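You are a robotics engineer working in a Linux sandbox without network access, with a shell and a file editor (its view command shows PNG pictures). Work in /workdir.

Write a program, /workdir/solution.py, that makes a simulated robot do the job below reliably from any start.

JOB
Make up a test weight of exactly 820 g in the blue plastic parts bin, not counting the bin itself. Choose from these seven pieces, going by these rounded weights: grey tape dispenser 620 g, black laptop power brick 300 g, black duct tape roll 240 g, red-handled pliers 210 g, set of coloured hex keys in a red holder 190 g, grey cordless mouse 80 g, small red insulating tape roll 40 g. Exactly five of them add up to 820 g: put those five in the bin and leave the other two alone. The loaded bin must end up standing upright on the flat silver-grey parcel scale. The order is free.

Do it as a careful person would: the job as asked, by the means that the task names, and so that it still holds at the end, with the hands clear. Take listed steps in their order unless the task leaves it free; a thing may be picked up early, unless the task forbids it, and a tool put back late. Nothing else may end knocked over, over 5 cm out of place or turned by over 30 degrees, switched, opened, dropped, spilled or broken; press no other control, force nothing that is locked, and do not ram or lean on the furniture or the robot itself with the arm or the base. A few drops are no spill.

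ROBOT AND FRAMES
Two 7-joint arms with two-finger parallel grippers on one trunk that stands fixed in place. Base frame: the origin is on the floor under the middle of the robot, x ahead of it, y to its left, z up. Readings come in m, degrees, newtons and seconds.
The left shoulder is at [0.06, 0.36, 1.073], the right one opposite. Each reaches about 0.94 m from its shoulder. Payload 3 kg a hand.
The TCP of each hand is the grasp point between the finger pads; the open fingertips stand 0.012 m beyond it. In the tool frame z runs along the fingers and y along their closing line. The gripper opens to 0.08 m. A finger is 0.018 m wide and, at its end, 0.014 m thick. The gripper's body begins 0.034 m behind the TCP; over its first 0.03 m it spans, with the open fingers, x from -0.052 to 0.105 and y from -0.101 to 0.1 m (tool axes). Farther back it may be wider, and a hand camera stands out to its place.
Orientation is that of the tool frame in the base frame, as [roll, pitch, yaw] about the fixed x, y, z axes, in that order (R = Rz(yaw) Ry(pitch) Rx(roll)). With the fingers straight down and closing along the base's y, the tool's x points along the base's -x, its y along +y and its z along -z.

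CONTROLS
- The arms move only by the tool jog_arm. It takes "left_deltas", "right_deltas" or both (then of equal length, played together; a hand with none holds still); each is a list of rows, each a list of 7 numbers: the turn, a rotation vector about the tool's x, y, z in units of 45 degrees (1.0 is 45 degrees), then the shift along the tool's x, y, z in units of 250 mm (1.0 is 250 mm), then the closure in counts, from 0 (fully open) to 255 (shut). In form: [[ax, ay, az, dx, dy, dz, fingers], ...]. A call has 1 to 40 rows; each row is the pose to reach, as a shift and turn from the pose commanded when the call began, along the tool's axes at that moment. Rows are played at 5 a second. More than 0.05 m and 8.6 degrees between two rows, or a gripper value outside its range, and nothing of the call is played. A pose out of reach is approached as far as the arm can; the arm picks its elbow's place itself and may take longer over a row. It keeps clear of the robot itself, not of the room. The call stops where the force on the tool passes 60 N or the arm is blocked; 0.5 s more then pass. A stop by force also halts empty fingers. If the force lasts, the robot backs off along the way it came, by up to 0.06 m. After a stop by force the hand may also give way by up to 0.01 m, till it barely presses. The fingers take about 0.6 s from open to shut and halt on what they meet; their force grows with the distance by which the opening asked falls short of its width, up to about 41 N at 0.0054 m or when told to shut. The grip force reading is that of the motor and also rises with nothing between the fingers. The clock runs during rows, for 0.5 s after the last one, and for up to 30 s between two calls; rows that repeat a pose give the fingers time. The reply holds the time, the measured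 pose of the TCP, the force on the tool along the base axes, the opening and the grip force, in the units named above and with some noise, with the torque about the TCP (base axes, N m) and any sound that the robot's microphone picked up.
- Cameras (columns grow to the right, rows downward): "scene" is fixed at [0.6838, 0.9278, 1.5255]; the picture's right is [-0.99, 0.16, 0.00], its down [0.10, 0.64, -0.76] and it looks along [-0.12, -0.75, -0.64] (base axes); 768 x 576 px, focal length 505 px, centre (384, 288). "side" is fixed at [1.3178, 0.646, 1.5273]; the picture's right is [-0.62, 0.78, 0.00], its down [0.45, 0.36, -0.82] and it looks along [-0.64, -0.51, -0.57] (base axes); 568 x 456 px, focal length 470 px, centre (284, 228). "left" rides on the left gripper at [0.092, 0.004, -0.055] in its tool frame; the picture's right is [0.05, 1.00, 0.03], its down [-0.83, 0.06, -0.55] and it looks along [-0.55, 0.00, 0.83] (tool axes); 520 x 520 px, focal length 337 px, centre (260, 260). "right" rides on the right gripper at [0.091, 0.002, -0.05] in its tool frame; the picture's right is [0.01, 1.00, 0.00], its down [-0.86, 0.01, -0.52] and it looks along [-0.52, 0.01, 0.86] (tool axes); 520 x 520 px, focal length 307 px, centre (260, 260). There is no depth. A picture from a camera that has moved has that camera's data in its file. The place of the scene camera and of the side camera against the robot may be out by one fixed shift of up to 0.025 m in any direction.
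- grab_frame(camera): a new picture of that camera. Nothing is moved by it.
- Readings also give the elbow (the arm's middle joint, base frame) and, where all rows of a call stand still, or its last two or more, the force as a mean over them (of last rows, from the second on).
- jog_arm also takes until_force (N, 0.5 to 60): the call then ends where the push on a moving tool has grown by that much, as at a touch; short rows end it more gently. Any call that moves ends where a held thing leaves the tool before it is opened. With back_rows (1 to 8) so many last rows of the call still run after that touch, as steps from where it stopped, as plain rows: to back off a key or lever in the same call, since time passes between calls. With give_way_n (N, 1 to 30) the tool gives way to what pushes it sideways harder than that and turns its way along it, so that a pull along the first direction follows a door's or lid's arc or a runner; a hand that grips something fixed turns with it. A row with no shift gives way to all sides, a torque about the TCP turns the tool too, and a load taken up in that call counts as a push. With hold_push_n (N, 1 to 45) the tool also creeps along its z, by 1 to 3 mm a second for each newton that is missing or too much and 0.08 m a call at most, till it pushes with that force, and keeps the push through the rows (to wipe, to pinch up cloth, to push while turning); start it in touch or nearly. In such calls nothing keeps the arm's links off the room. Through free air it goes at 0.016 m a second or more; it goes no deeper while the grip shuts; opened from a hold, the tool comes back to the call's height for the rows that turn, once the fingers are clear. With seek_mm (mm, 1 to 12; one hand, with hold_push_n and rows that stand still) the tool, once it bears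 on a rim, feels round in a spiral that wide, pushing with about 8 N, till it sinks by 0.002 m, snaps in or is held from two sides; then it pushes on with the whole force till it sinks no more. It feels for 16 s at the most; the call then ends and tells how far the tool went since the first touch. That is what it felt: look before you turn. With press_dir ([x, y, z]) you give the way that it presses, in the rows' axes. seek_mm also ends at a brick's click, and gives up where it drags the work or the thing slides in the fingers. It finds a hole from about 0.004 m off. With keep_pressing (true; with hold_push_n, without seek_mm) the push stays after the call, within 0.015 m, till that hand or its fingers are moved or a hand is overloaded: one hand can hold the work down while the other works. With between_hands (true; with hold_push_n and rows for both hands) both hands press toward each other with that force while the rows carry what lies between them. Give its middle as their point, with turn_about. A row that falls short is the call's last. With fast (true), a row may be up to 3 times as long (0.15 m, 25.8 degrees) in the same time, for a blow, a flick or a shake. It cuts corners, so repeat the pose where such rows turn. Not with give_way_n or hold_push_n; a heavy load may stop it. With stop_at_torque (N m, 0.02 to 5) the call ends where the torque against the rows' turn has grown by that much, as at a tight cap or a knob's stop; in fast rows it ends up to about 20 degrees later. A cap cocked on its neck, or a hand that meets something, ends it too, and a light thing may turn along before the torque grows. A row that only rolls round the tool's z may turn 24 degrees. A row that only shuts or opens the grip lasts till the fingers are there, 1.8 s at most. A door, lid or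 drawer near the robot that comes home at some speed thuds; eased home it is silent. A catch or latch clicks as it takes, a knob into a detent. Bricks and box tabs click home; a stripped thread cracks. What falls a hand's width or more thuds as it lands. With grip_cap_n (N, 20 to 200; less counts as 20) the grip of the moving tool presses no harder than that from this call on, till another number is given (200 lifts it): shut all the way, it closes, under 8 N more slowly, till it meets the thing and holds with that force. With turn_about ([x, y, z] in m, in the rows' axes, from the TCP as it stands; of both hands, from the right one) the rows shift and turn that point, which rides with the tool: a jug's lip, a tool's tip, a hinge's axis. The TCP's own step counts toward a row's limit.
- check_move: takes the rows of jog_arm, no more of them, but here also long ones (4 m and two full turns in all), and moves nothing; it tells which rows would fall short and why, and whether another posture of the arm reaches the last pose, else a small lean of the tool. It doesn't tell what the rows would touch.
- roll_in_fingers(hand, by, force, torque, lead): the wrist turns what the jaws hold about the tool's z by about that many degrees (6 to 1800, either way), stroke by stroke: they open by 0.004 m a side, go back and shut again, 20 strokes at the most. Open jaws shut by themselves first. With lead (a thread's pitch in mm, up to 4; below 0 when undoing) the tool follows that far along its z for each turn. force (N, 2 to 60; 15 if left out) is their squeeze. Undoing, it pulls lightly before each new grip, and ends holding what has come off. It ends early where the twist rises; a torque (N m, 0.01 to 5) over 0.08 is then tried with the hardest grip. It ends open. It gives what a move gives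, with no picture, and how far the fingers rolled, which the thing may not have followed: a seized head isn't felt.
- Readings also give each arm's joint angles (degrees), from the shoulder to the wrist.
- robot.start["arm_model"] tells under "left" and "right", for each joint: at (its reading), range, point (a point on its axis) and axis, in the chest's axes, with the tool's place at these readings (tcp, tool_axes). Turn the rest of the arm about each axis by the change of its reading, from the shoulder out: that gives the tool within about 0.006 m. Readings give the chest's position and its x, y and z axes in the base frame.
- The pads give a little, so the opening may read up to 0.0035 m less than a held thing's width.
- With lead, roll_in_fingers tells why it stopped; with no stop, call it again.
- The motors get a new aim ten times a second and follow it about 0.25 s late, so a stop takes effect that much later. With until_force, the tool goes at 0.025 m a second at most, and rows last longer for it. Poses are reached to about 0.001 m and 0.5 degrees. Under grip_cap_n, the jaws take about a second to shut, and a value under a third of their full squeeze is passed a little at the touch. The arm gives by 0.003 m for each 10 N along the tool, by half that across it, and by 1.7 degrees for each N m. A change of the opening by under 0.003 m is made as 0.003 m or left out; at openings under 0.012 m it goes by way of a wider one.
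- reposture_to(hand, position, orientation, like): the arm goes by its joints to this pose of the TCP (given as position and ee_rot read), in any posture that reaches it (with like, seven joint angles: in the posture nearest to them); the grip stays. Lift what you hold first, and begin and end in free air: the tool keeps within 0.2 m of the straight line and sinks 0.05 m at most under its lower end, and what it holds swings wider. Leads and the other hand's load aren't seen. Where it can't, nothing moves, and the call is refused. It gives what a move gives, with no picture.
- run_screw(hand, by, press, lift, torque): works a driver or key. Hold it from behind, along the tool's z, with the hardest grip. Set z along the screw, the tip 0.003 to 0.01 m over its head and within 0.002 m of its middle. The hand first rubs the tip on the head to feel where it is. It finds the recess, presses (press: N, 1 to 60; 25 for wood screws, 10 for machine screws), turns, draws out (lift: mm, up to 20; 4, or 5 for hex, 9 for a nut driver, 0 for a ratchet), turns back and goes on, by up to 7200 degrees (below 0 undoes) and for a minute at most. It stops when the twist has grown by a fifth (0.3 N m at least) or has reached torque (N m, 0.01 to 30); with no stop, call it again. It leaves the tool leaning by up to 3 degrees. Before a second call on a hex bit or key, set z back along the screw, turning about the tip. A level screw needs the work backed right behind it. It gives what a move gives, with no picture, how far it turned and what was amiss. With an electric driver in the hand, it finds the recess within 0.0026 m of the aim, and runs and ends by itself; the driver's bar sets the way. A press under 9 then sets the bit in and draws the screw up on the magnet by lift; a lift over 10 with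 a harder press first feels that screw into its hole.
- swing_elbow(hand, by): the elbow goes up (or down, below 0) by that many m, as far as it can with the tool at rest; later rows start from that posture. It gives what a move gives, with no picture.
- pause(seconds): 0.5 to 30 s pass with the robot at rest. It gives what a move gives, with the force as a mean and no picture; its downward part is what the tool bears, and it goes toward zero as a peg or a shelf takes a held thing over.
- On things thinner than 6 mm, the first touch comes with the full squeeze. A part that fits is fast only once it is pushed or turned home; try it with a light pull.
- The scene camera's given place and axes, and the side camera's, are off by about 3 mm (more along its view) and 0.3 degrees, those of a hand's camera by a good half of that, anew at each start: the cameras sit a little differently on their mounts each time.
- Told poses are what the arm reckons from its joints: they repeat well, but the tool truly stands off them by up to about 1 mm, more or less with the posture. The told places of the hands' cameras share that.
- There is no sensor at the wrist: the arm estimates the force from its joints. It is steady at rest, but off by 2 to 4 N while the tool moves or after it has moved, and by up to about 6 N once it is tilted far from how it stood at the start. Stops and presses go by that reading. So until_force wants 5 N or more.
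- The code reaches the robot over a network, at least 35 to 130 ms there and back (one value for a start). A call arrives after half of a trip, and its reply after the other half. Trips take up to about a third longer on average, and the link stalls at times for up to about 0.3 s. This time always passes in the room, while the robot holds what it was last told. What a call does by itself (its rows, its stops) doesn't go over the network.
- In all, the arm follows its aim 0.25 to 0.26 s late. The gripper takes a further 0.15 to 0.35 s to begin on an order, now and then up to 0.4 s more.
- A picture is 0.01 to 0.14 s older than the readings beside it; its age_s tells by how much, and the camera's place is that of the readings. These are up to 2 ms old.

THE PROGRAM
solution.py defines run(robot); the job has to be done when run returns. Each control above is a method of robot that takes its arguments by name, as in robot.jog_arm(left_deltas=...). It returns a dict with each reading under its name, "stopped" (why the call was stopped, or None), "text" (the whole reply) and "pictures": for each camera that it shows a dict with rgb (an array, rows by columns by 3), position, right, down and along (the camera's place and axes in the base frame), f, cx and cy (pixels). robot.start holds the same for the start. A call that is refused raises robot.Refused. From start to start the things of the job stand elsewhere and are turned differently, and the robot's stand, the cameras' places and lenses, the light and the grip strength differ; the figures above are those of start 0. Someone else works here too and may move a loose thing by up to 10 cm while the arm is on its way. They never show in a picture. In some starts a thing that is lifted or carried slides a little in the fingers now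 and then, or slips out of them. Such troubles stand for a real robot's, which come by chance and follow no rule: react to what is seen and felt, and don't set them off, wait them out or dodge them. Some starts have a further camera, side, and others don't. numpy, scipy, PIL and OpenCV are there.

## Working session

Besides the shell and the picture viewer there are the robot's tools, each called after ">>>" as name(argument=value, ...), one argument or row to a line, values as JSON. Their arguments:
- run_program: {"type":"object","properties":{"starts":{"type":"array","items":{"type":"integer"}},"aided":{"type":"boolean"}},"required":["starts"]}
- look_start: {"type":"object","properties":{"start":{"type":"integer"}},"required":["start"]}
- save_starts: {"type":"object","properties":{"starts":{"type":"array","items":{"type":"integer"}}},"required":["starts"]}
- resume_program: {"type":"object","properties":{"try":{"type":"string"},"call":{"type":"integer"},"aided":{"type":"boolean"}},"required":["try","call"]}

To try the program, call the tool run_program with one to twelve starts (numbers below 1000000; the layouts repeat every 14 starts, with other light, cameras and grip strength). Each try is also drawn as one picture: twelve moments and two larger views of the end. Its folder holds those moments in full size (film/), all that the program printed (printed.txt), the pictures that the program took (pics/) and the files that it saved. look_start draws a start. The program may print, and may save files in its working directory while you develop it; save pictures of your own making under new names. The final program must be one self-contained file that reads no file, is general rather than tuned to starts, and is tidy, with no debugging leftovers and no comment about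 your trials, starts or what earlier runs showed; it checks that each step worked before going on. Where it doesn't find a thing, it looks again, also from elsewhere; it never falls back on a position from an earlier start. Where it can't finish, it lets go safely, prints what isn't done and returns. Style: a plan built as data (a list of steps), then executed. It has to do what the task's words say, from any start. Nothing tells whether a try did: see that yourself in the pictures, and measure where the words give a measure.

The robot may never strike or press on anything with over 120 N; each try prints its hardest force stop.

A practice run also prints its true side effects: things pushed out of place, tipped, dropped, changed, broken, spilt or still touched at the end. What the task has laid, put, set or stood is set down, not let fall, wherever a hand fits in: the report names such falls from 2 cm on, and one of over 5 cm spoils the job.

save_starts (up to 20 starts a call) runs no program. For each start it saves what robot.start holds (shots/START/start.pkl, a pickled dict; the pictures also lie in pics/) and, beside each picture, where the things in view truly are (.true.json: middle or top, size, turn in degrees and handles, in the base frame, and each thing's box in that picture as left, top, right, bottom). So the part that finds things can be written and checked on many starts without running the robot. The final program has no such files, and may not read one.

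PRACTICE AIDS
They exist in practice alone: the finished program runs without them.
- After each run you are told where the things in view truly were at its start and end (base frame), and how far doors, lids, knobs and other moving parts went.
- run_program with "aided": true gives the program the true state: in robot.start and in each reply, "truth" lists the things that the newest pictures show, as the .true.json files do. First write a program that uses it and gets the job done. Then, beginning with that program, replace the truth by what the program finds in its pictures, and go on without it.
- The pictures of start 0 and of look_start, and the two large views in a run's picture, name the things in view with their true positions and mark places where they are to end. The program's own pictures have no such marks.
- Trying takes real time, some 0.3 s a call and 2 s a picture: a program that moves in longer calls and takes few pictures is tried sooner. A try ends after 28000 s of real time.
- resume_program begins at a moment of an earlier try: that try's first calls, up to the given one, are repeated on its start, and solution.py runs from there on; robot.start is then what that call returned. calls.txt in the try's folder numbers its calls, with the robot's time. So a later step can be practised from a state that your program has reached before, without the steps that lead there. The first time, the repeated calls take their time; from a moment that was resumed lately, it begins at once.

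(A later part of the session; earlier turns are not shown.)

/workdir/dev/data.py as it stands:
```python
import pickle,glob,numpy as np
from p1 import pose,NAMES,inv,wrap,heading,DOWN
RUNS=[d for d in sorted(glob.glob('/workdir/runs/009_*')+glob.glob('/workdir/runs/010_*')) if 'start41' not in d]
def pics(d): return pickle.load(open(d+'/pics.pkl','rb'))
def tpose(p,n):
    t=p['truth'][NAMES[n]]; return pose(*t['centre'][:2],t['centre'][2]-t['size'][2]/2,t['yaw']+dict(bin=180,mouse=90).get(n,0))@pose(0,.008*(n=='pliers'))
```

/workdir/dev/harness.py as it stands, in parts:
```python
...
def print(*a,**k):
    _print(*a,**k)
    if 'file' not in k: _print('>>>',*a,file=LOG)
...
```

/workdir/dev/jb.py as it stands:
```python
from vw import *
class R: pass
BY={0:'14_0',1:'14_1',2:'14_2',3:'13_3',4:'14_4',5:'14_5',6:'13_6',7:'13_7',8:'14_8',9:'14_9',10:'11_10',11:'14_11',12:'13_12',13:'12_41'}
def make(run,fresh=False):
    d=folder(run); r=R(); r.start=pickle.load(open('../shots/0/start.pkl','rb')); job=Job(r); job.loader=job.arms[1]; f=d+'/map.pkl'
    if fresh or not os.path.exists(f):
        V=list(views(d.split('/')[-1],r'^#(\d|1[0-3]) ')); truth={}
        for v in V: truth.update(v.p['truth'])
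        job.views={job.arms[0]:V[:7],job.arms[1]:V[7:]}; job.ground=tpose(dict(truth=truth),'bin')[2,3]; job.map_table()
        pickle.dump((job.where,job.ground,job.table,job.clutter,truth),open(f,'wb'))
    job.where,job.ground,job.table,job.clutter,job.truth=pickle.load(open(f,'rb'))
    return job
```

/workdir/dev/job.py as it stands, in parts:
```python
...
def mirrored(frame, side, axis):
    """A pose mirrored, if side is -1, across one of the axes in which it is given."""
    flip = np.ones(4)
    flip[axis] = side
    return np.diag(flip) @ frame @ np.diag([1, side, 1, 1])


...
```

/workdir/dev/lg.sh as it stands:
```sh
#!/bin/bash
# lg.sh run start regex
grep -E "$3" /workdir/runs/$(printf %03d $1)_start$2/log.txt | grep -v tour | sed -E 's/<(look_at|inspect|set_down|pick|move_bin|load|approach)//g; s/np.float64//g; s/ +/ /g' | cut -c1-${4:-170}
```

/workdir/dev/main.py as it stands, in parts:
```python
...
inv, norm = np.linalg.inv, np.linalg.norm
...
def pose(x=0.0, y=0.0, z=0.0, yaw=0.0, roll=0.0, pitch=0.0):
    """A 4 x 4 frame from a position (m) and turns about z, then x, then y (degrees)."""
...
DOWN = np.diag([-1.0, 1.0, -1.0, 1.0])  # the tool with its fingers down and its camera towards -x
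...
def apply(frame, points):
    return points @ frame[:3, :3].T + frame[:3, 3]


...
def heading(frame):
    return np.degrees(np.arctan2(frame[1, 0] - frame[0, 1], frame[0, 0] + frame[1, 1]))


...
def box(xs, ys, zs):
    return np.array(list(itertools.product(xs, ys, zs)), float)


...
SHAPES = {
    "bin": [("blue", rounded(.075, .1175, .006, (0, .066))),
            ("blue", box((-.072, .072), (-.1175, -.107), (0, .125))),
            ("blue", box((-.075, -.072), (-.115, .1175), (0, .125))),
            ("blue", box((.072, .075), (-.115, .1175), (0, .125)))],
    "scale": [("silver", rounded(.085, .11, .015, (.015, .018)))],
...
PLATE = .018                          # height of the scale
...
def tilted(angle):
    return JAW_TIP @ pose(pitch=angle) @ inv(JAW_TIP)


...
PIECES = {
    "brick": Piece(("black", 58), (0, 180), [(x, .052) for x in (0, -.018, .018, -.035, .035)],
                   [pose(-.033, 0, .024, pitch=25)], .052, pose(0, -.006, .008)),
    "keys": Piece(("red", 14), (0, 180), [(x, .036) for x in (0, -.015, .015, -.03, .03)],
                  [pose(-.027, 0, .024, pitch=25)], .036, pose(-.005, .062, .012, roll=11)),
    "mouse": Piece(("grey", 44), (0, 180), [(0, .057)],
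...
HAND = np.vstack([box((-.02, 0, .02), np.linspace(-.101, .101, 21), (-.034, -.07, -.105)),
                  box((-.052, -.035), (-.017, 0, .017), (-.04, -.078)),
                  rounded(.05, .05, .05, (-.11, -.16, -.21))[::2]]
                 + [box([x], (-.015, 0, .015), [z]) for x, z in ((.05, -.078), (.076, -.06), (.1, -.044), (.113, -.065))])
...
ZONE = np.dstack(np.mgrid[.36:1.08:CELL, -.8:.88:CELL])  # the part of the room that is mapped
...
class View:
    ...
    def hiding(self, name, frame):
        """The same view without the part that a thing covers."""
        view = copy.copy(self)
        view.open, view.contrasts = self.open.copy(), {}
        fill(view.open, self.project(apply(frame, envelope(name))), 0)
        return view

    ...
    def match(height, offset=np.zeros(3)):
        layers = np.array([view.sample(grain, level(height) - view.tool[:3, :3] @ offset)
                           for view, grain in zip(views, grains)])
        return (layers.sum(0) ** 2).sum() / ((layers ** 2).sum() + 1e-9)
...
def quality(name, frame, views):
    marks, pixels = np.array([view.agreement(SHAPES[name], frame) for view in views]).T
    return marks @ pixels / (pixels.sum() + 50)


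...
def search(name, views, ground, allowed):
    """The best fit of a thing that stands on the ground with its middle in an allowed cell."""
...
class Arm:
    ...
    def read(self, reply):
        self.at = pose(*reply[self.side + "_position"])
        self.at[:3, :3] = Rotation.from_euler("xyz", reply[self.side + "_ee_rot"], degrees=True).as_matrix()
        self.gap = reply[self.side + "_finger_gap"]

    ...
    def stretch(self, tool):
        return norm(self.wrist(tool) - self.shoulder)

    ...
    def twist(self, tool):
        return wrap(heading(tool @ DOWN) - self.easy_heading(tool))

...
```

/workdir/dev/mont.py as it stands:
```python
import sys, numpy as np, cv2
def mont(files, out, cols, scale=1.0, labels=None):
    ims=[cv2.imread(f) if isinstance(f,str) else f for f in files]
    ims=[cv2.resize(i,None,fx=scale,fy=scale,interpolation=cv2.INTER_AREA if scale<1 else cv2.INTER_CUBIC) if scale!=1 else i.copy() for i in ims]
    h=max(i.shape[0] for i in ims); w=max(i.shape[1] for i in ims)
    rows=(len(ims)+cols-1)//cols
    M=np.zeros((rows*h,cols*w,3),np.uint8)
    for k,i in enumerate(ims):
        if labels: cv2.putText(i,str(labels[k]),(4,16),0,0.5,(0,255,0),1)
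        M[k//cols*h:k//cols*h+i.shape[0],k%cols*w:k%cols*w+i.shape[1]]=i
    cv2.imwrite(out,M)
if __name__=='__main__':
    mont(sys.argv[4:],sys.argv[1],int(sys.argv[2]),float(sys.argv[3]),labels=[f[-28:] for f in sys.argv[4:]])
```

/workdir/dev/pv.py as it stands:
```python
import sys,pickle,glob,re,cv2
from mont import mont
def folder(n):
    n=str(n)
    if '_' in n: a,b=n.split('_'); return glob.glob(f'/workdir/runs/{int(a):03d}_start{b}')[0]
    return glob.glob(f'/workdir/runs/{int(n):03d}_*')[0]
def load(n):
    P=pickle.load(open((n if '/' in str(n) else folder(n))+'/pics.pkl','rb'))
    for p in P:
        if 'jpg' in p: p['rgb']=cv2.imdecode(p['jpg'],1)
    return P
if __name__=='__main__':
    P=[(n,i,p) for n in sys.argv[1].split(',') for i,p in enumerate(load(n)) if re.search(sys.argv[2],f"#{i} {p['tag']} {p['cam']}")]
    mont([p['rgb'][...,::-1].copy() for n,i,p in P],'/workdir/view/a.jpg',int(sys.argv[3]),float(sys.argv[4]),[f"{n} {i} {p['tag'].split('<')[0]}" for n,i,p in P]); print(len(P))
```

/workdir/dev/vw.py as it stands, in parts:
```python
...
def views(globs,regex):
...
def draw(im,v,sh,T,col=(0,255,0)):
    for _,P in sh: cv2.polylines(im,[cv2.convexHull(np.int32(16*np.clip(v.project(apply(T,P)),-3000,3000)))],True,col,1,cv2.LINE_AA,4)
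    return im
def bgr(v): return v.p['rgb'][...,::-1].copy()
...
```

```bash
cd /workdir/dev && ./lg.sh 15 13 'scale|>>>|STOP' 170 | head -40; echo; tail -22 ../runs/015_start13/log.txt | cut -c1-170; echo; ./lg.sh 15 9 '## .* scale|>>>|STOP' 170 | head -10; ./lg.sh 15 0 '## .* (scale|bin)|>>>|STOP' 200 | head -8
```

```text
 ## survey scale at [ 0.606 -0.44 0.781] -104 err [-0.7 3.8 5. ] 0 0.486
 34 t81 r feel_table [792.0, -344.0, 788.5] F [1.0, 1.5, 0.4] gap 0.0199 0.1 STOP stopped in row 21 (right hand): the forc
 ## survey scale at [ 0.606 -0.442 0.776] -104 err [-1.2 1.7 0.3] 0 0.562
 36 t99 r travel scale [657.1, -454.7, 1087.3] F [1.9, -0.9, 1.1] gap 0.0199 0.0 
 37 t101 r look_at scale [657.1, -454.7, 1086.9] F [1.2, -1.5, 1.2] gap 0.0795 0.1 
 38 pic#14 r look_at scale true in tool [95.0, -1.1, -291.1] yaw -90 tilt 0 at [0.607, -0.444, 0.785] -104.0
 ## inspect scale at [ 0.605 -0.442 0.776] -104 err [-2.1 2.1 0.3] -0 0.547
 52 t127 r set_down bin [689.5, -463.0, 898.9] F [2.4, -0.9, 0.1] gap 0.003 47.1 STOP stopped in row 14 (right hand): the forc
 58 t139 r travel scale [550.6, -428.3, 1087.7] F [3.8, -2.8, 0.9] gap 0.08 0.0 
 59 pic#21 r look_at scale true in tool [194.2, -1.0, -239.4] yaw -89 tilt 0 at [0.607, -0.444, 0.785] -104.0
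 ## inspect scale at [ 0.604 -0.441 0.776] -103 err [-2.6 3.3 0.3] 1 0.296
 60 t141 r travel scale [550.6, -428.3, 1146.5] F [1.8, -1.2, -2.7] gap 0.08 0.0 
 61 pic#22 r look_at scale true in tool [221.9, -1.5, -291.3] yaw -89 tilt 0 at [0.607, -0.444, 0.785] -104.0
 ## inspect scale at [ 0.605 -0.442 0.776] -104 err [-2.4 2.2 0.3] 0 0.331
 62 t143 r travel scale [550.1, -429.1, 1086.4] F [1.1, -0.4, 1.9] gap 0.08 0.0 
 63 pic#23 r look_at scale true in tool [193.8, -0.5, -238.2] yaw -89 tilt 0 at [0.607, -0.444, 0.785] -104.0
 ## inspect scale at [ 0.605 -0.442 0.776] -104 err [-1.9 2.1 0.3] 0 0.313
 64 t145 r travel scale [550.1, -429.2, 1146.9] F [0.7, -2.3, -0.3] gap 0.08 0.0 
 65 pic#24 r look_at scale true in tool [221.3, -0.6, -292.3] yaw -89 tilt 0 at [0.607, -0.444, 0.785] -104.0
 ## inspect scale at [ 0.605 -0.442 0.776] -104 err [-2. 2.4 0.3] 0 0.35
 66 t148 r travel scale [550.2, -429.5, 1087.1] F [1.4, -0.1, 0.9] gap 0.08 0.0 
 67 pic#25 r look_at scale true in tool [193.2, -0.2, -239.6] yaw -89 tilt 0 at [0.607, -0.444, 0.785] -104.0
 ## inspect scale at [ 0.605 -0.441 0.776] -103 err [-1.7 3.1 0.3] 1 0.327
>>> Trying to stand the bin on the scale: the parcel scale cannot be made out.
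 ## survey scale at [ 0.605 -0.442 0.776] -104 err [-2. 2.4 0.3] 0 0.403
102 t221 r travel scale [550.1, -428.5, 1086.2] F [1.3, -0.3, 0.4] gap 0.08 0.0 
103 pic#41 r look_at scale true in tool [193.9, 0.4, -237.9] yaw -90 tilt 0 at [0.607, -0.444, 0.785] -104.0
 ## inspect scale at [ 0.605 -0.442 0.776] -103 err [-2.2 2.4 0.3] 1 0.32
104 t223 r travel scale [550.5, -429.6, 1147.3] F [-0.1, -2.1, 0.0] gap 0.08 0.1 
105 pic#42 r look_at scale true in tool [220.5, -2.3, -293.3] yaw -89 tilt 0 at [0.607, -0.444, 0.785] -104.0
 ## inspect scale at [ 0.605 -0.442 0.776] -104 err [-1.8 2.3 0.3] 0 0.342
106 t225 r travel scale [550.2, -429.2, 1086.9] F [0.8, -1.9, 1.0] gap 0.08 0.0 
107 pic#43 r look_at scale true in tool [193.6, 1.0, -239.0] yaw -90 tilt 0 at [0.607, -0.444, 0.785] -104.0
 ## inspect scale at [ 0.606 -0.442 0.776] -103 err [-1.5 2.2 0.3] 1 0.339
108 t227 r travel scale [551.0, -428.7, 1146.5] F [2.0, -1.9, 1.2] gap 0.08 0.1 
109 pic#44 r look_at scale true in tool [221.0, -2.1, -291.9] yaw -90 tilt 0 at [0.607, -0.444, 0.785] -104.0
 ## inspect scale at [ 0.605 -0.442 0.776] -104 err [-2.4 2.5 0.3] 0 0.325
110 t230 r travel scale [550.1, -429.3, 1086.8] F [0.9, -1.2, 0.6] gap 0.08 0.0 
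111 pic#45 r look_at scale true in tool [194.0, -1.1, -238.5] yaw -90 tilt 0 at [0.607, -0.444, 0.785] -104.0
 ## inspect scale at [ 0.605 -0.441 0.776] -104 err [-1.6 2.5 0.3] 0 0.328

224 t445 r travel<tour<survey  [719.9, -420.2, 1180.6] F [1.7, -0.7, -1.6] gap 0.08 0.0 
225   pic#96 r tour<survey  
  ## survey bin at [ 0.618 -0.446  0.794] -14 err [-0.4  0.1 -0.2] -0 0.343
  ## survey scale at [ 0.605 -0.441  0.776] -103 err [-2.   3.2  0.3] 1 0.368
  ## survey brick at [0.674 0.426 0.776] 53 err [-0.9  0.9  0.3] 0 0.619
  ## survey tape at [0.596 0.105 0.776] 0 err [0.  0.7 0.8] 110 0.634
  ## survey pliers at [0.719 0.28  0.776] 8 err [-1.2  0.4  0.3] 0 0.574
  ## survey keys at [0.704 0.151 0.776] 82 err [-0.7  1.5  0.3] -179 0.287
  ## survey mouse at [0.783 0.08  0.776] 44 err [-2.1  0.4  0.3] 1 0.584
226 t460 r travel<look_at<inspect bin [670.0, -458.6, 1061.0] F [1.0, -3.4, 1.1] gap 0.08 0.1 
227   pic#97 r look_at<inspect<check_bin bin true in tool [48.2, -1.3, -205.3] yaw 0 tilt 0 at [0.618, -0.446, 0.857] 166.0
  ## inspect bin at [ 0.617 -0.446  0.794] -14 err [-0.5 -0.2 -0.2] -0 0.57
228 t463 r travel<look_at<inspect scale [549.8, -430.0, 1086.8] F [0.2, -2.2, -0.3] gap 0.08 0.0 
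229   pic#98 r look_at<inspect<move_bin scale true in tool [194.5, 1.6, -238.2] yaw -89 tilt 0 at [0.607, -0.444, 0.785] -104.0
  ## inspect scale at [ 0.764 -0.664  0.776] 86 err [ 156.6 -220.1    0.3] -170 0.634
230 t466 r travel<look_at<inspect scale [643.9, -623.3, 1090.7] F [-3.5, 3.6, 0.7] gap 0.08 0.1 STOP stopped in row 10 (right hand): the forc
>>> Trying to stand the bin on the scale: the right arm stopped short (stopped in row 10 (right hand): the force on the tool passed its limit at 75 N (the readings are fr
231 t467 l travel<clear_hands  [430.7, 500.8, 1149.8] F [1.0, -0.5, 0.4] gap 0.08 0.1 
232 t470 r travel<clear_hands  [427.6, -503.6, 1152.3] F [1.0, -3.2, -1.3] gap 0.08 0.0 
233 t472 r travel<clear_hands  [427.8, -503.7, 1152.1] F [0.9, -3.2, -1.3] gap 0.08 0.1 
234 t472 r travel<clear_hands  [430.4, -499.8, 1150.3] F [0.1, -3.6, 0.6] gap 0.08 0.0 
>>> Not done: stand the bin on the scale; put the power brick in the bin; put the hex keys in the bin; put the mouse in the bin; put the insulating tape in the bin; put t

 ## survey scale at [ 0.733 -0.445 0.769] 102 err [-0.1 0.1 -3. ] -0 0.672
 35 t85 l feel_table [623.9, 327.9, 783.9] F [-0.9, -0.5, 0.5] gap 0.0205 0.1 STOP stopped in row 17 (left hand): the force
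 ## survey scale at [ 0.733 -0.443 0.772] 102 err [-0.1 1.7 -0.3] -0 0.685
 ## inspect scale at [ 0.732 -0.445 0.772] 102 err [-1.4 0.4 -0.3] -0 0.678
 53 t136 r set_down bin [790.2, -432.6, 894.9] F [-0.7, -0.4, -1.0] gap 0.003 39.0 STOP stopped in row 14 (right hand): the forc
 ## inspect scale at [ 0.722 -0.453 0.772] 104 err [-10.9 -7.8 -0.3] 2 0.27
 ## inspect scale at [ 0.733 -0.443 0.772] 102 err [-0.3 2.4 -0.3] 0 0.654
 ## inspect scale at [ 0.99 -0.66 0.772] 88 err [ 257.4 -215.3 -0.3] -14 0.263
 ## inspect scale at [ 0.733 -0.443 0.772] 102 err [-0.3 2.4 -0.3] 0 0.675
 ## inspect scale at [ 0.999 -0.663 0.772] 90 err [ 266.2 -217.5 -0.3] -12 0.238
 ## survey bin at [ 0.705 -0.151 0.781] -67 err [ 1.1 -0. -2. ] 0 0.416
 ## survey scale at [ 0.826 -0.431 0.781] -173 err [-0.9 -3.4 -2.5] -1 0.665
 32 t78 r feel_table [648.1, -440.3, 795.7] F [0.0, -0.2, 1.4] gap 0.0208 0.0 STOP stopped in row 19 (right hand): the forc
 ## survey bin at [ 0.704 -0.152 0.783] -67 err [ 0.2 -0.7 0. ] 0 0.443
 ## survey scale at [ 0.826 -0.431 0.783] -172 err [-1. -2.9 -0.5] -0 0.688
 ## inspect scale at [ 0.827 -0.429 0.783] -172 err [-0.1 -0.7 -0.5] -0 0.725
 ## inspect bin at [ 0.703 -0.15 0.783] -67 err [-0.9 1. 0. ] 0 0.695
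 ## grasp bin 101.478 right [-0.073 0. 0.105] [90. 0. 0.] 0.05 (array([ 0.817, -0.45 ]), -58)
```

```bash
cd /workdir/dev && cat > x3.py <<'E'
from vw import *
ims=[];lab=[]
for g in ['015_start13','015_start9','015_start1','015_start2','015_start4','015_start5','015_start12']:
    for v in list(views(g,'inspect<move_bin'))[:3]:
        T=tpose(v.p,'scale'); B=tpose(v.p,'bin')
        ims.append(draw(bgr(v),v,SHAPES['scale'],T)); lab.append(v.id+' %.2f'%quality('scale',T,[v.hiding('bin',B)]))
mont(ims,'/workdir/view/a.jpg',6,.5,lab)
E
python3 x3.py
```

```text
(no output)
```

View /workdir/view/a.jpg

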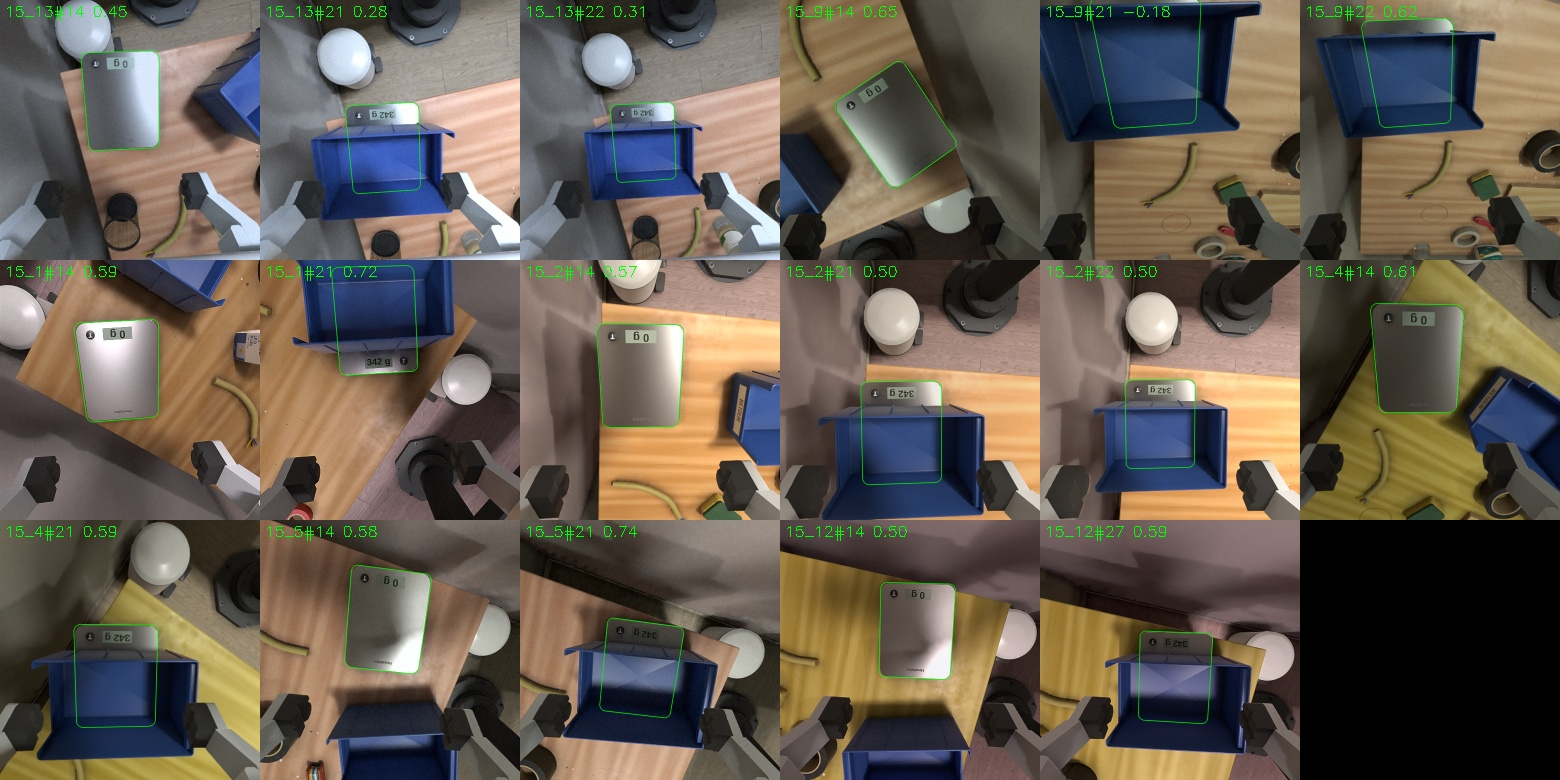

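View /workdir/runs/015_start13/film.png

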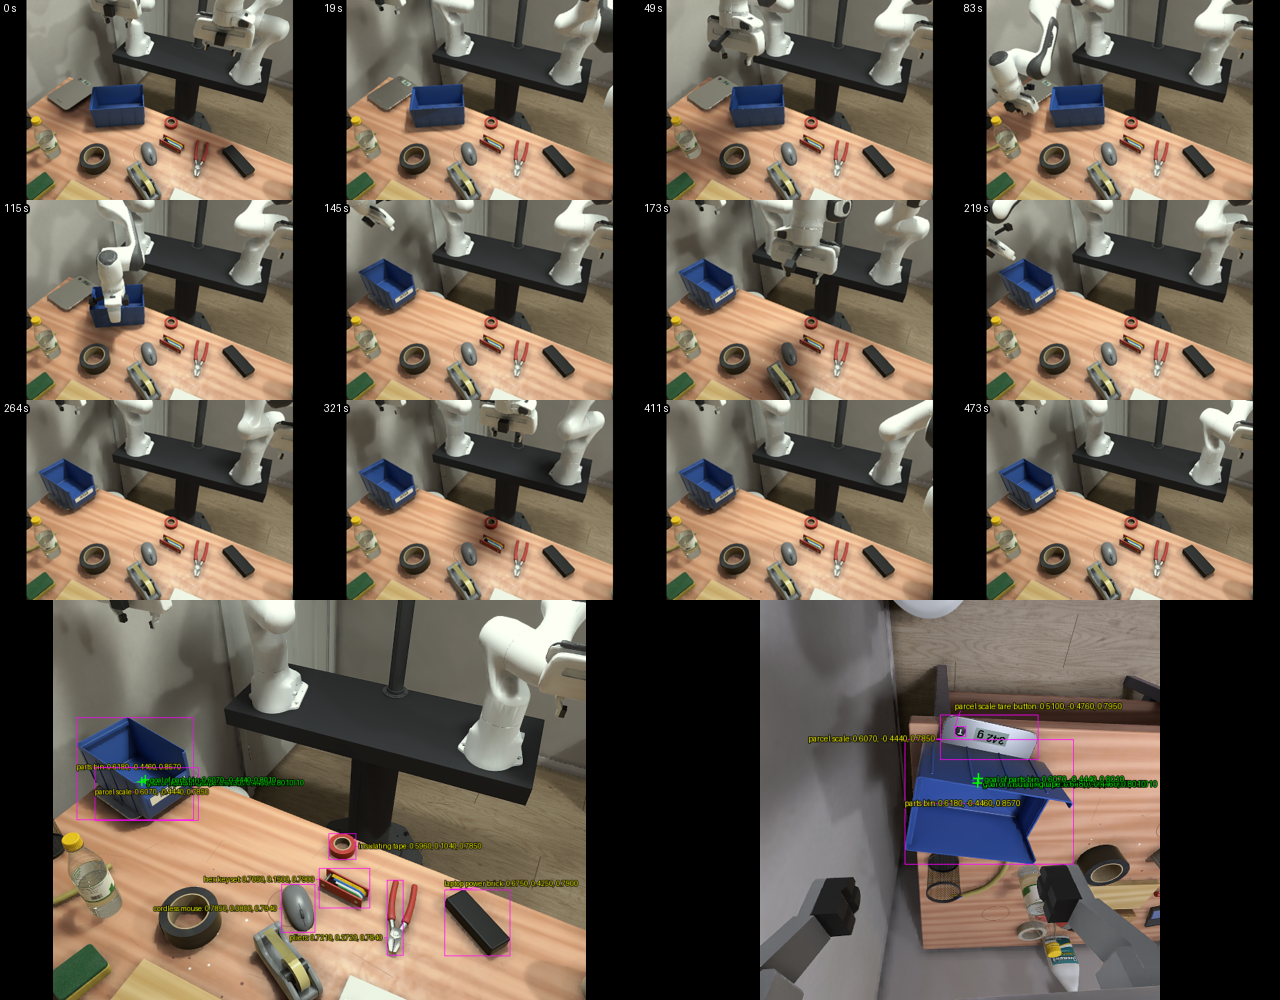

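```bash
cd /workdir/dev && cat > x4.py <<'E'
from jb import *
def boxd(P,lo,hi):
    q=np.maximum(lo-P,P-hi); return (norm(np.maximum(q,0),axis=1)+np.minimum(q.max(1),0)).min()
W=[((-.075,-.1175,0),(-.072,.1175,.125)),((.072,-.1175,0),(.075,.1175,.125)),((-.075,-.1175,0),(.075,-.1135,.125)),((-.075,.1135,0),(.075,.1175,.068))]
cam=np.array([(.02,-.078),(.05,-.078),(.076,-.06),(.1,-.044),(.113,-.065)]); dense=np.vstack([np.linspace(a,b,8) for a,b in zip(cam,cam[1:])])
H=np.vstack([HAND]+[box([x],(-.015,.015),[z]) for x,z in dense]+[box(np.linspace(-.052,-.02,8),(-.017,.017),np.linspace(-.04,-.078,6))]+[box((-.02,.02),(-.1,.1),np.linspace(-.034,-.105,12))])
for x in(-.036,-.032,-.025,0,.025,.032):
    print(x,[(p,round(1000*min(boxd(apply(pose(x,.061,.043)@pose(0,0,.0175,pitch=p)@DOWN,H),np.array(a),np.array(b)) for a,b in W))) for p in(-10,0,8,14,20,28)])
for L,run in BY.items():
    job=make(run); y=ZONE[job.table][:,1]; x=ZONE[job.table][:,0]
    print(L,'table y %.3f %.3f x %.3f'%(y.min(),y.max(),x.min()),job.where['scale'][:2,3],round(heading(job.where['scale'])))
job=make(BY[0]); a=job.loader
for turn,skew in itertools.product((90,-90),(0,24)):
  for side in(1,-1):
    G=job.where['scale']@pose(0,.014,PLATE,turn+skew)
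    print(turn,skew,side,[(n[:2],round(float(a.stretch(T)),3),round(a.twist(T))) for n,p in PIECES.items() for h in p.holds for T in [G@mirrored(p.slot,side,0)@tilted(p.tilts[0])@mirrored(h,side,1)@DOWN]])
E
python3 x4.py; ./lg.sh 15 5 'keys|>>>' 190 | grep -E '##|>>>|pic' | head -30; python3 pv.py 15_5 'keys' 6 .5
```

```text
-0.036 [(-10, 4), (0, 14), (8, 17), (14, 19), (20, 18), (28, 13)]
-0.032 [(-10, 7), (0, 14), (8, 16), (14, 17), (20, 18), (28, 13)]
-0.025 [(-10, 6), (0, 11), (8, 13), (14, 15), (20, 18), (28, 9)]
0 [(-10, 0), (0, 0), (8, 2), (14, 3), (20, -1), (28, -1)]
0.025 [(-10, 0), (0, 0), (8, -1), (14, -1), (20, -1), (28, -1)]
0.032 [(-10, -1), (0, -1), (8, -1), (14, -1), (20, -1), (28, 0)]
0 table y -0.552 0.880 x 0.512 [ 0.826 -0.43 ] -173
1 table y -0.524 0.880 x 0.448 [ 0.775 -0.369] -135
2 table y -0.588 0.880 x 0.552 [ 0.663 -0.483] -88
3 table y -0.696 0.880 x 0.472 [ 0.683 -0.562] 165
4 table y -0.584 0.880 x 0.536 [ 0.736 -0.489] -57
5 table y -0.608 0.880 x 0.524 [ 0.734 -0.457] 8
6 table y -0.560 0.880 x 0.504 [ 0.671 -0.417] 117
7 table y -0.528 0.880 x 0.476 [ 0.737 -0.401] -17
8 table y -0.568 0.880 x 0.552 [ 0.747 -0.451] 0
9 table y -0.584 0.880 x 0.544 [ 0.733 -0.443] 102
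10 table y -0.616 0.880 x 0.500 [ 0.694 -0.477] 103
11 table y -0.556 0.880 x 0.492 [ 0.739 -0.42 ] -139
12 table y -0.468 0.880 x 0.460 [ 0.749 -0.343] 15
13 table y -0.608 0.880 x 0.508 [ 0.607 -0.444] -104
90 0 1 [('br', 0.695, -124), ('ke', 0.722, -122), ('mo', 0.695, -122), ('ta', 0.754, -125), ('pl', 0.65, 148), ('pl', 0.682, -32)]
90 0 -1 [('br', 0.67, 61), ('ke', 0.701, 57), ('mo', 0.665, 60), ('ta', 0.737, 60), ('pl', 0.65, 148), ('pl', 0.682, -32)]
90 24 1 [('br', 0.718, -99), ('ke', 0.738, -99), ('mo', 0.722, -98), ('ta', 0.758, -102), ('pl', 0.656, 172), ('pl', 0.683, -8)]
90 24 -1 [('br', 0.654, 85), ('ke', 0.682, 79), ('mo', 0.644, 84), ('ta', 0.714, 82), ('pl', 0.656, 172), ('pl', 0.683, -8)]
-90 0 1 [('br', 0.682, 61), ('ke', 0.654, 64), ('mo', 0.681, 59), ('ta', 0.617, 62), ('pl', 0.727, -31), ('pl', 0.69, 149)]
-90 0 -1 [('br', 0.707, -124), ('ke', 0.683, -125), ('mo', 0.71, -123), ('ta', 0.637, -123), ('pl', 0.727, -31), ('pl', 0.69, 149)]
-90 24 1 [('br', 0.664, 84), ('ke', 0.637, 89), ('mo', 0.657, 83), ('ta', 0.615, 87), ('pl', 0.72, -7), ('pl', 0.689, 173)]
-90 24 -1 [('br', 0.727, -100), ('ke', 0.711, -99), ('mo', 0.734, -99), ('ta', 0.665, -97), ('pl', 0.72, -7), ('pl', 0.689, 173)]
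 ## survey keys at [ 0.808 -0.01 0.774] 107 err [0.9 0.1 1.5] 0 0.333
 ## survey keys at [ 0.808 -0.01 0.772] 107 err [ 1.3 -0. -0.1] 0 0.346
 98 pic#33 r look_at keys true in tool [26.4, 0.3, -163.1] yaw -36 tilt 0 at [0.807, -0.01, 0.786] 107.0
 ## inspect keys at [ 0.807 -0.012 0.772] 107 err [ 0.4 -2.1 -0.1] 0 0.555
 ## grasp keys 0.938 right [0. 0. 0.018] [-24. 0. -28.] 0.063 (array([ 0.712, -0.192]), 60)
100 pic#34 r approach keys true in tool [-28.8, 0.7, -57.2] yaw 24 tilt 0 at [0.807, -0.01, 0.786] 107.0
 ## hover keys at [ 0.808 -0.011 0.772] 106 err [ 1.3 -1.3 -0.1] -1 0.002 0.362 0.381
101 t239 r pick keys [807.6, -11.9, 789.6] F [1.7, 1.5, 3.1] gap 0.063 0.1 
102 t241 r pick keys [807.8, -12.6, 789.5] F [1.0, 1.2, 1.9] gap 0.0359 38.8 
103 pic#35 r pick keys true in tool [0.6, 0.1, -4.3] yaw 0 tilt 0 at [0.808, -0.01, 0.786] 83.0
105 pic#36 r lift keys true in tool [0.2, 0.3, -4.8] yaw 0 tilt 0 at [0.807, -0.01, 0.815] 83.0
109 pic#37 r set_down keys true in tool [0.3, 0.7, -4.4] yaw 0 tilt 0 at [0.713, -0.19, 0.826] 36.0
115 pic#38 r look_at keys true in tool [28.0, -1.7, -163.1] yaw -54 tilt 0 at [0.714, -0.19, 0.786] 36.0
 ## inspect keys at [ 0.713 -0.191 0.772] 36 err [-1.2 -0.7 -0.1] 0 0.52
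117 pic#39 r look_at keys true in tool [24.3, -0.3, -163.7] yaw -1 tilt 0 at [0.714, -0.19, 0.786] 36.0
 ## inspect keys at [ 0.715 -0.19 0.772] 36 err [ 0.7 0. -0.1] 0 0.506
 ## grasp keys 0.0 right [-0.027 0. 0.024] [-0. 0. 25.] 0.052 None
119 pic#40 r approach keys true in tool [53.3, 0.6, -51.8] yaw -0 tilt 0 at [0.714, -0.19, 0.786] 36.0
 ## hover keys at [ 0.716 -0.189 0.772] 36 err [ 1.9 1.4 -0.1] 0 0.002 0.486 0.498
120 t271 r pick keys [693.1, -205.7, 796.4] F [0.4, -1.4, 2.5] gap 0.0521 0.0 
121 t273 r pick keys [692.9, -205.4, 796.3] F [0.0, -1.3, 0.5] gap 0.0359 38.8 
122 pic#41 r pick keys true in tool [28.0, 0.0, 1.8] yaw -0 tilt 0 at [0.714, -0.19, 0.786] 36.0
124 pic#42 r lift keys true in tool [27.6, 0.6, 2.1] yaw -0 tilt 0 at [0.714, -0.19, 0.816] 36.0
>>> Trying to put the hex keys in the bin: the right arm stopped short (stopped in row 8 (right hand): the held thing left the tool; the commanded pose is now the measured one).
 ## survey keys at [ 0.735 -0.244 0.772] 51 err [ 22.6 -29.2 -4.1] 35 0.034
163 pic#57 r look_at keys true in tool [22.0, 35.5, -161.1] yaw -24 tilt 90 at [0.712, -0.215, 0.79] 16.0
 ## inspect keys at [ 0.704 -0.354 0.79 ] 7 err [ -7.9 -138.7 13.9] -9 0.22
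165 pic#58 r look_at keys true in tool [120.8, 38.4, -345.9] yaw -24 tilt 90 at [0.712, -0.215, 0.79] 16.0
 ## inspect keys at [ 0.663 -0.365 0.79 ] 6 err [ -48.9 -150. 13.9] -10 0.19
>>> Trying to put the hex keys in the bin: the hex keys cannot be made out.
18
```

View /workdir/view/a.jpg

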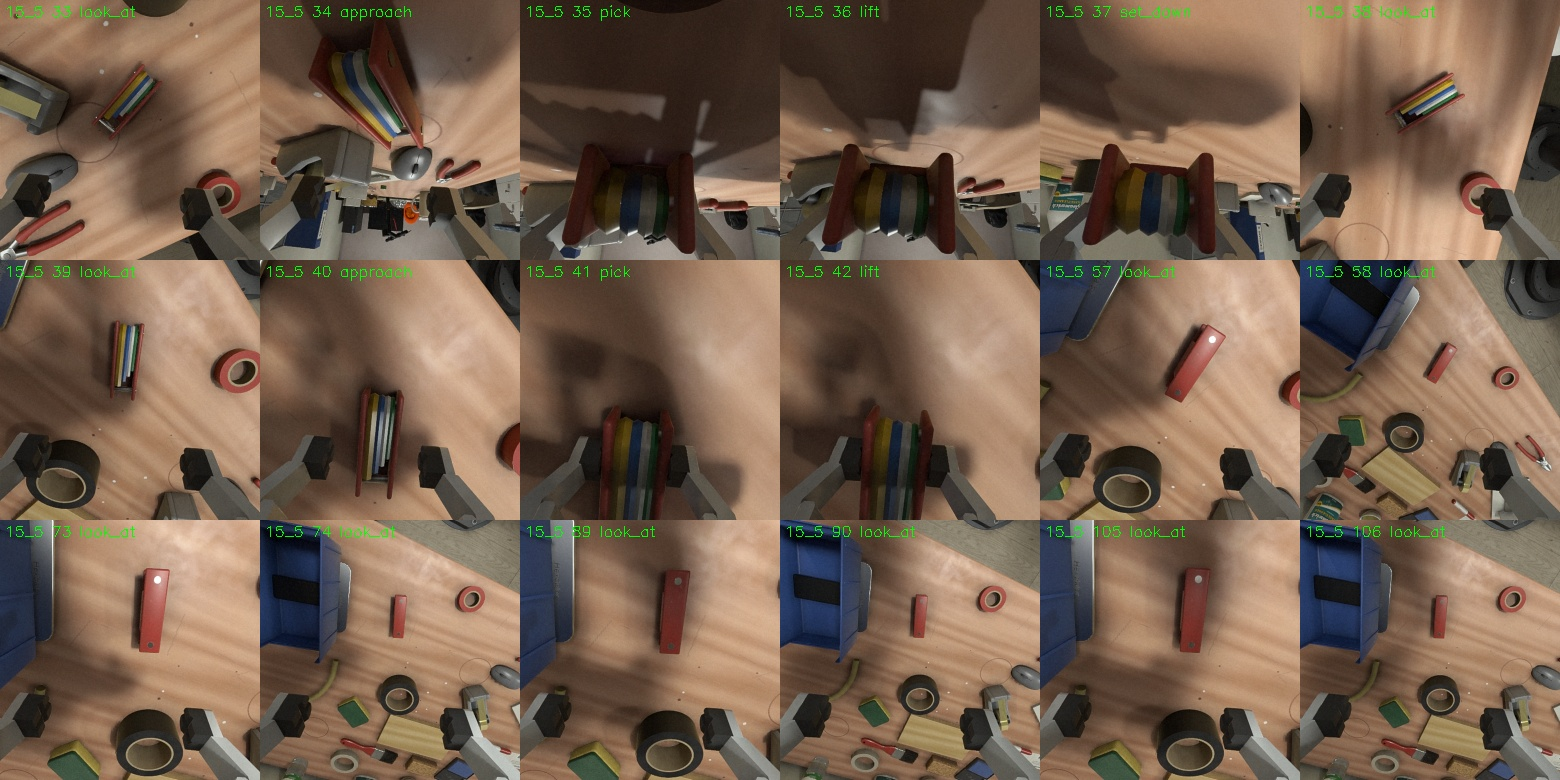

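```bash
cd /workdir/dev && cat > x5.py <<'E'
import glob,re,sys
for f in sorted(glob.glob('../runs/'+(sys.argv[1] if len(sys.argv)>1 else '*')+'/log.txt')):
    L=open(f).read().split('\n')
    for i,l in enumerate(L):
        if 'STOP' in l and re.search(r'\): the (he|h)',l):
            m=re.match(r'\s*(\d+) t(\d+) (\w) (\S+) (\S+) .*?\[([^\]]*)\]',l); name=m[5]
            nxt=[x for x in L[i+1:] if 'pic#' in x and f' {name} ' in x and 'tilt' in x]
            print(f.split('/')[2],m[1],m[4][:22],name,m[6],'->',re.search(r'tilt.*',nxt[0])[0] if nxt else '')
E
python3 x5.py
```

```text
013_start0 114 travel<load keys 707.7, -121.8, 989.0 -> 
013_start4 46 travel<set_down<move_b bin 785.9, -266.6, 941.7 -> 
014_start0 48 travel<set_down<move_b bin 681.0, -97.6, 985.6 -> tilt 0 at [0.698, -0.14, 0.846] 114.0
014_start0 187 travel<load tape 692.3, 39.3, 984.2 -> tilt 0 at [0.708, 0.101, 0.793] -123.0
014_start0 245 pick<load mouse 821.0, 118.0, 821.5 -> tilt 0 at [0.848, 0.12, 0.802] 47.0
014_start4 96 travel<load brick 656.7, -139.3, 990.0 -> tilt 0 at [0.687, -0.094, 0.797] 26.0
014_start4 204 lift<load keys 842.4, 65.1, 837.6 -> tilt 0 at [0.849, 0.051, 0.797] -97.0
014_start5 85 lift<load brick 698.1, 2.0, 826.7 -> tilt 0 at [0.682, 0.031, 0.785] -60.0
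014_start5 137 lift<load brick 699.6, 3.8, 826.0 -> tilt 0 at [0.683, 0.031, 0.785] -61.0
014_start5 313 travel<set_down<load pliers 673.7, 57.7, 827.0 -> tilt 1 at [0.68, 0.14, 0.779] 108.0
014_start5 360 travel<set_down<load pliers 664.6, 39.3, 827.4 -> tilt 1 at [0.675, 0.098, 0.779] 116.0
015_start4 154 travel<set_down<load mouse 703.0, 125.8, 859.4 -> tilt 0 at [0.726, 0.15, 0.801] -69.0
015_start4 237 travel<load tape 701.5, -246.5, 983.6 -> tilt 0 at [0.695, -0.195, 0.793] 5.0
015_start4 307 travel<set_down<load pliers 697.3, 56.0, 837.8 -> tilt 1 at [0.701, 0.088, 0.791] 143.0
015_start4 368 travel<load pliers 676.5, -52.0, 1073.3 -> tilt 179 at [0.733, -0.135, 0.791] 96.0
015_start4 415 travel<load pliers 739.3, -158.2, 1100.7 -> tilt 1 at [0.851, -0.236, 0.791] 86.0
015_start5 125 travel<load keys 716.0, -266.2, 980.0 -> tilt 90 at [0.712, -0.215, 0.79] 16.0
```

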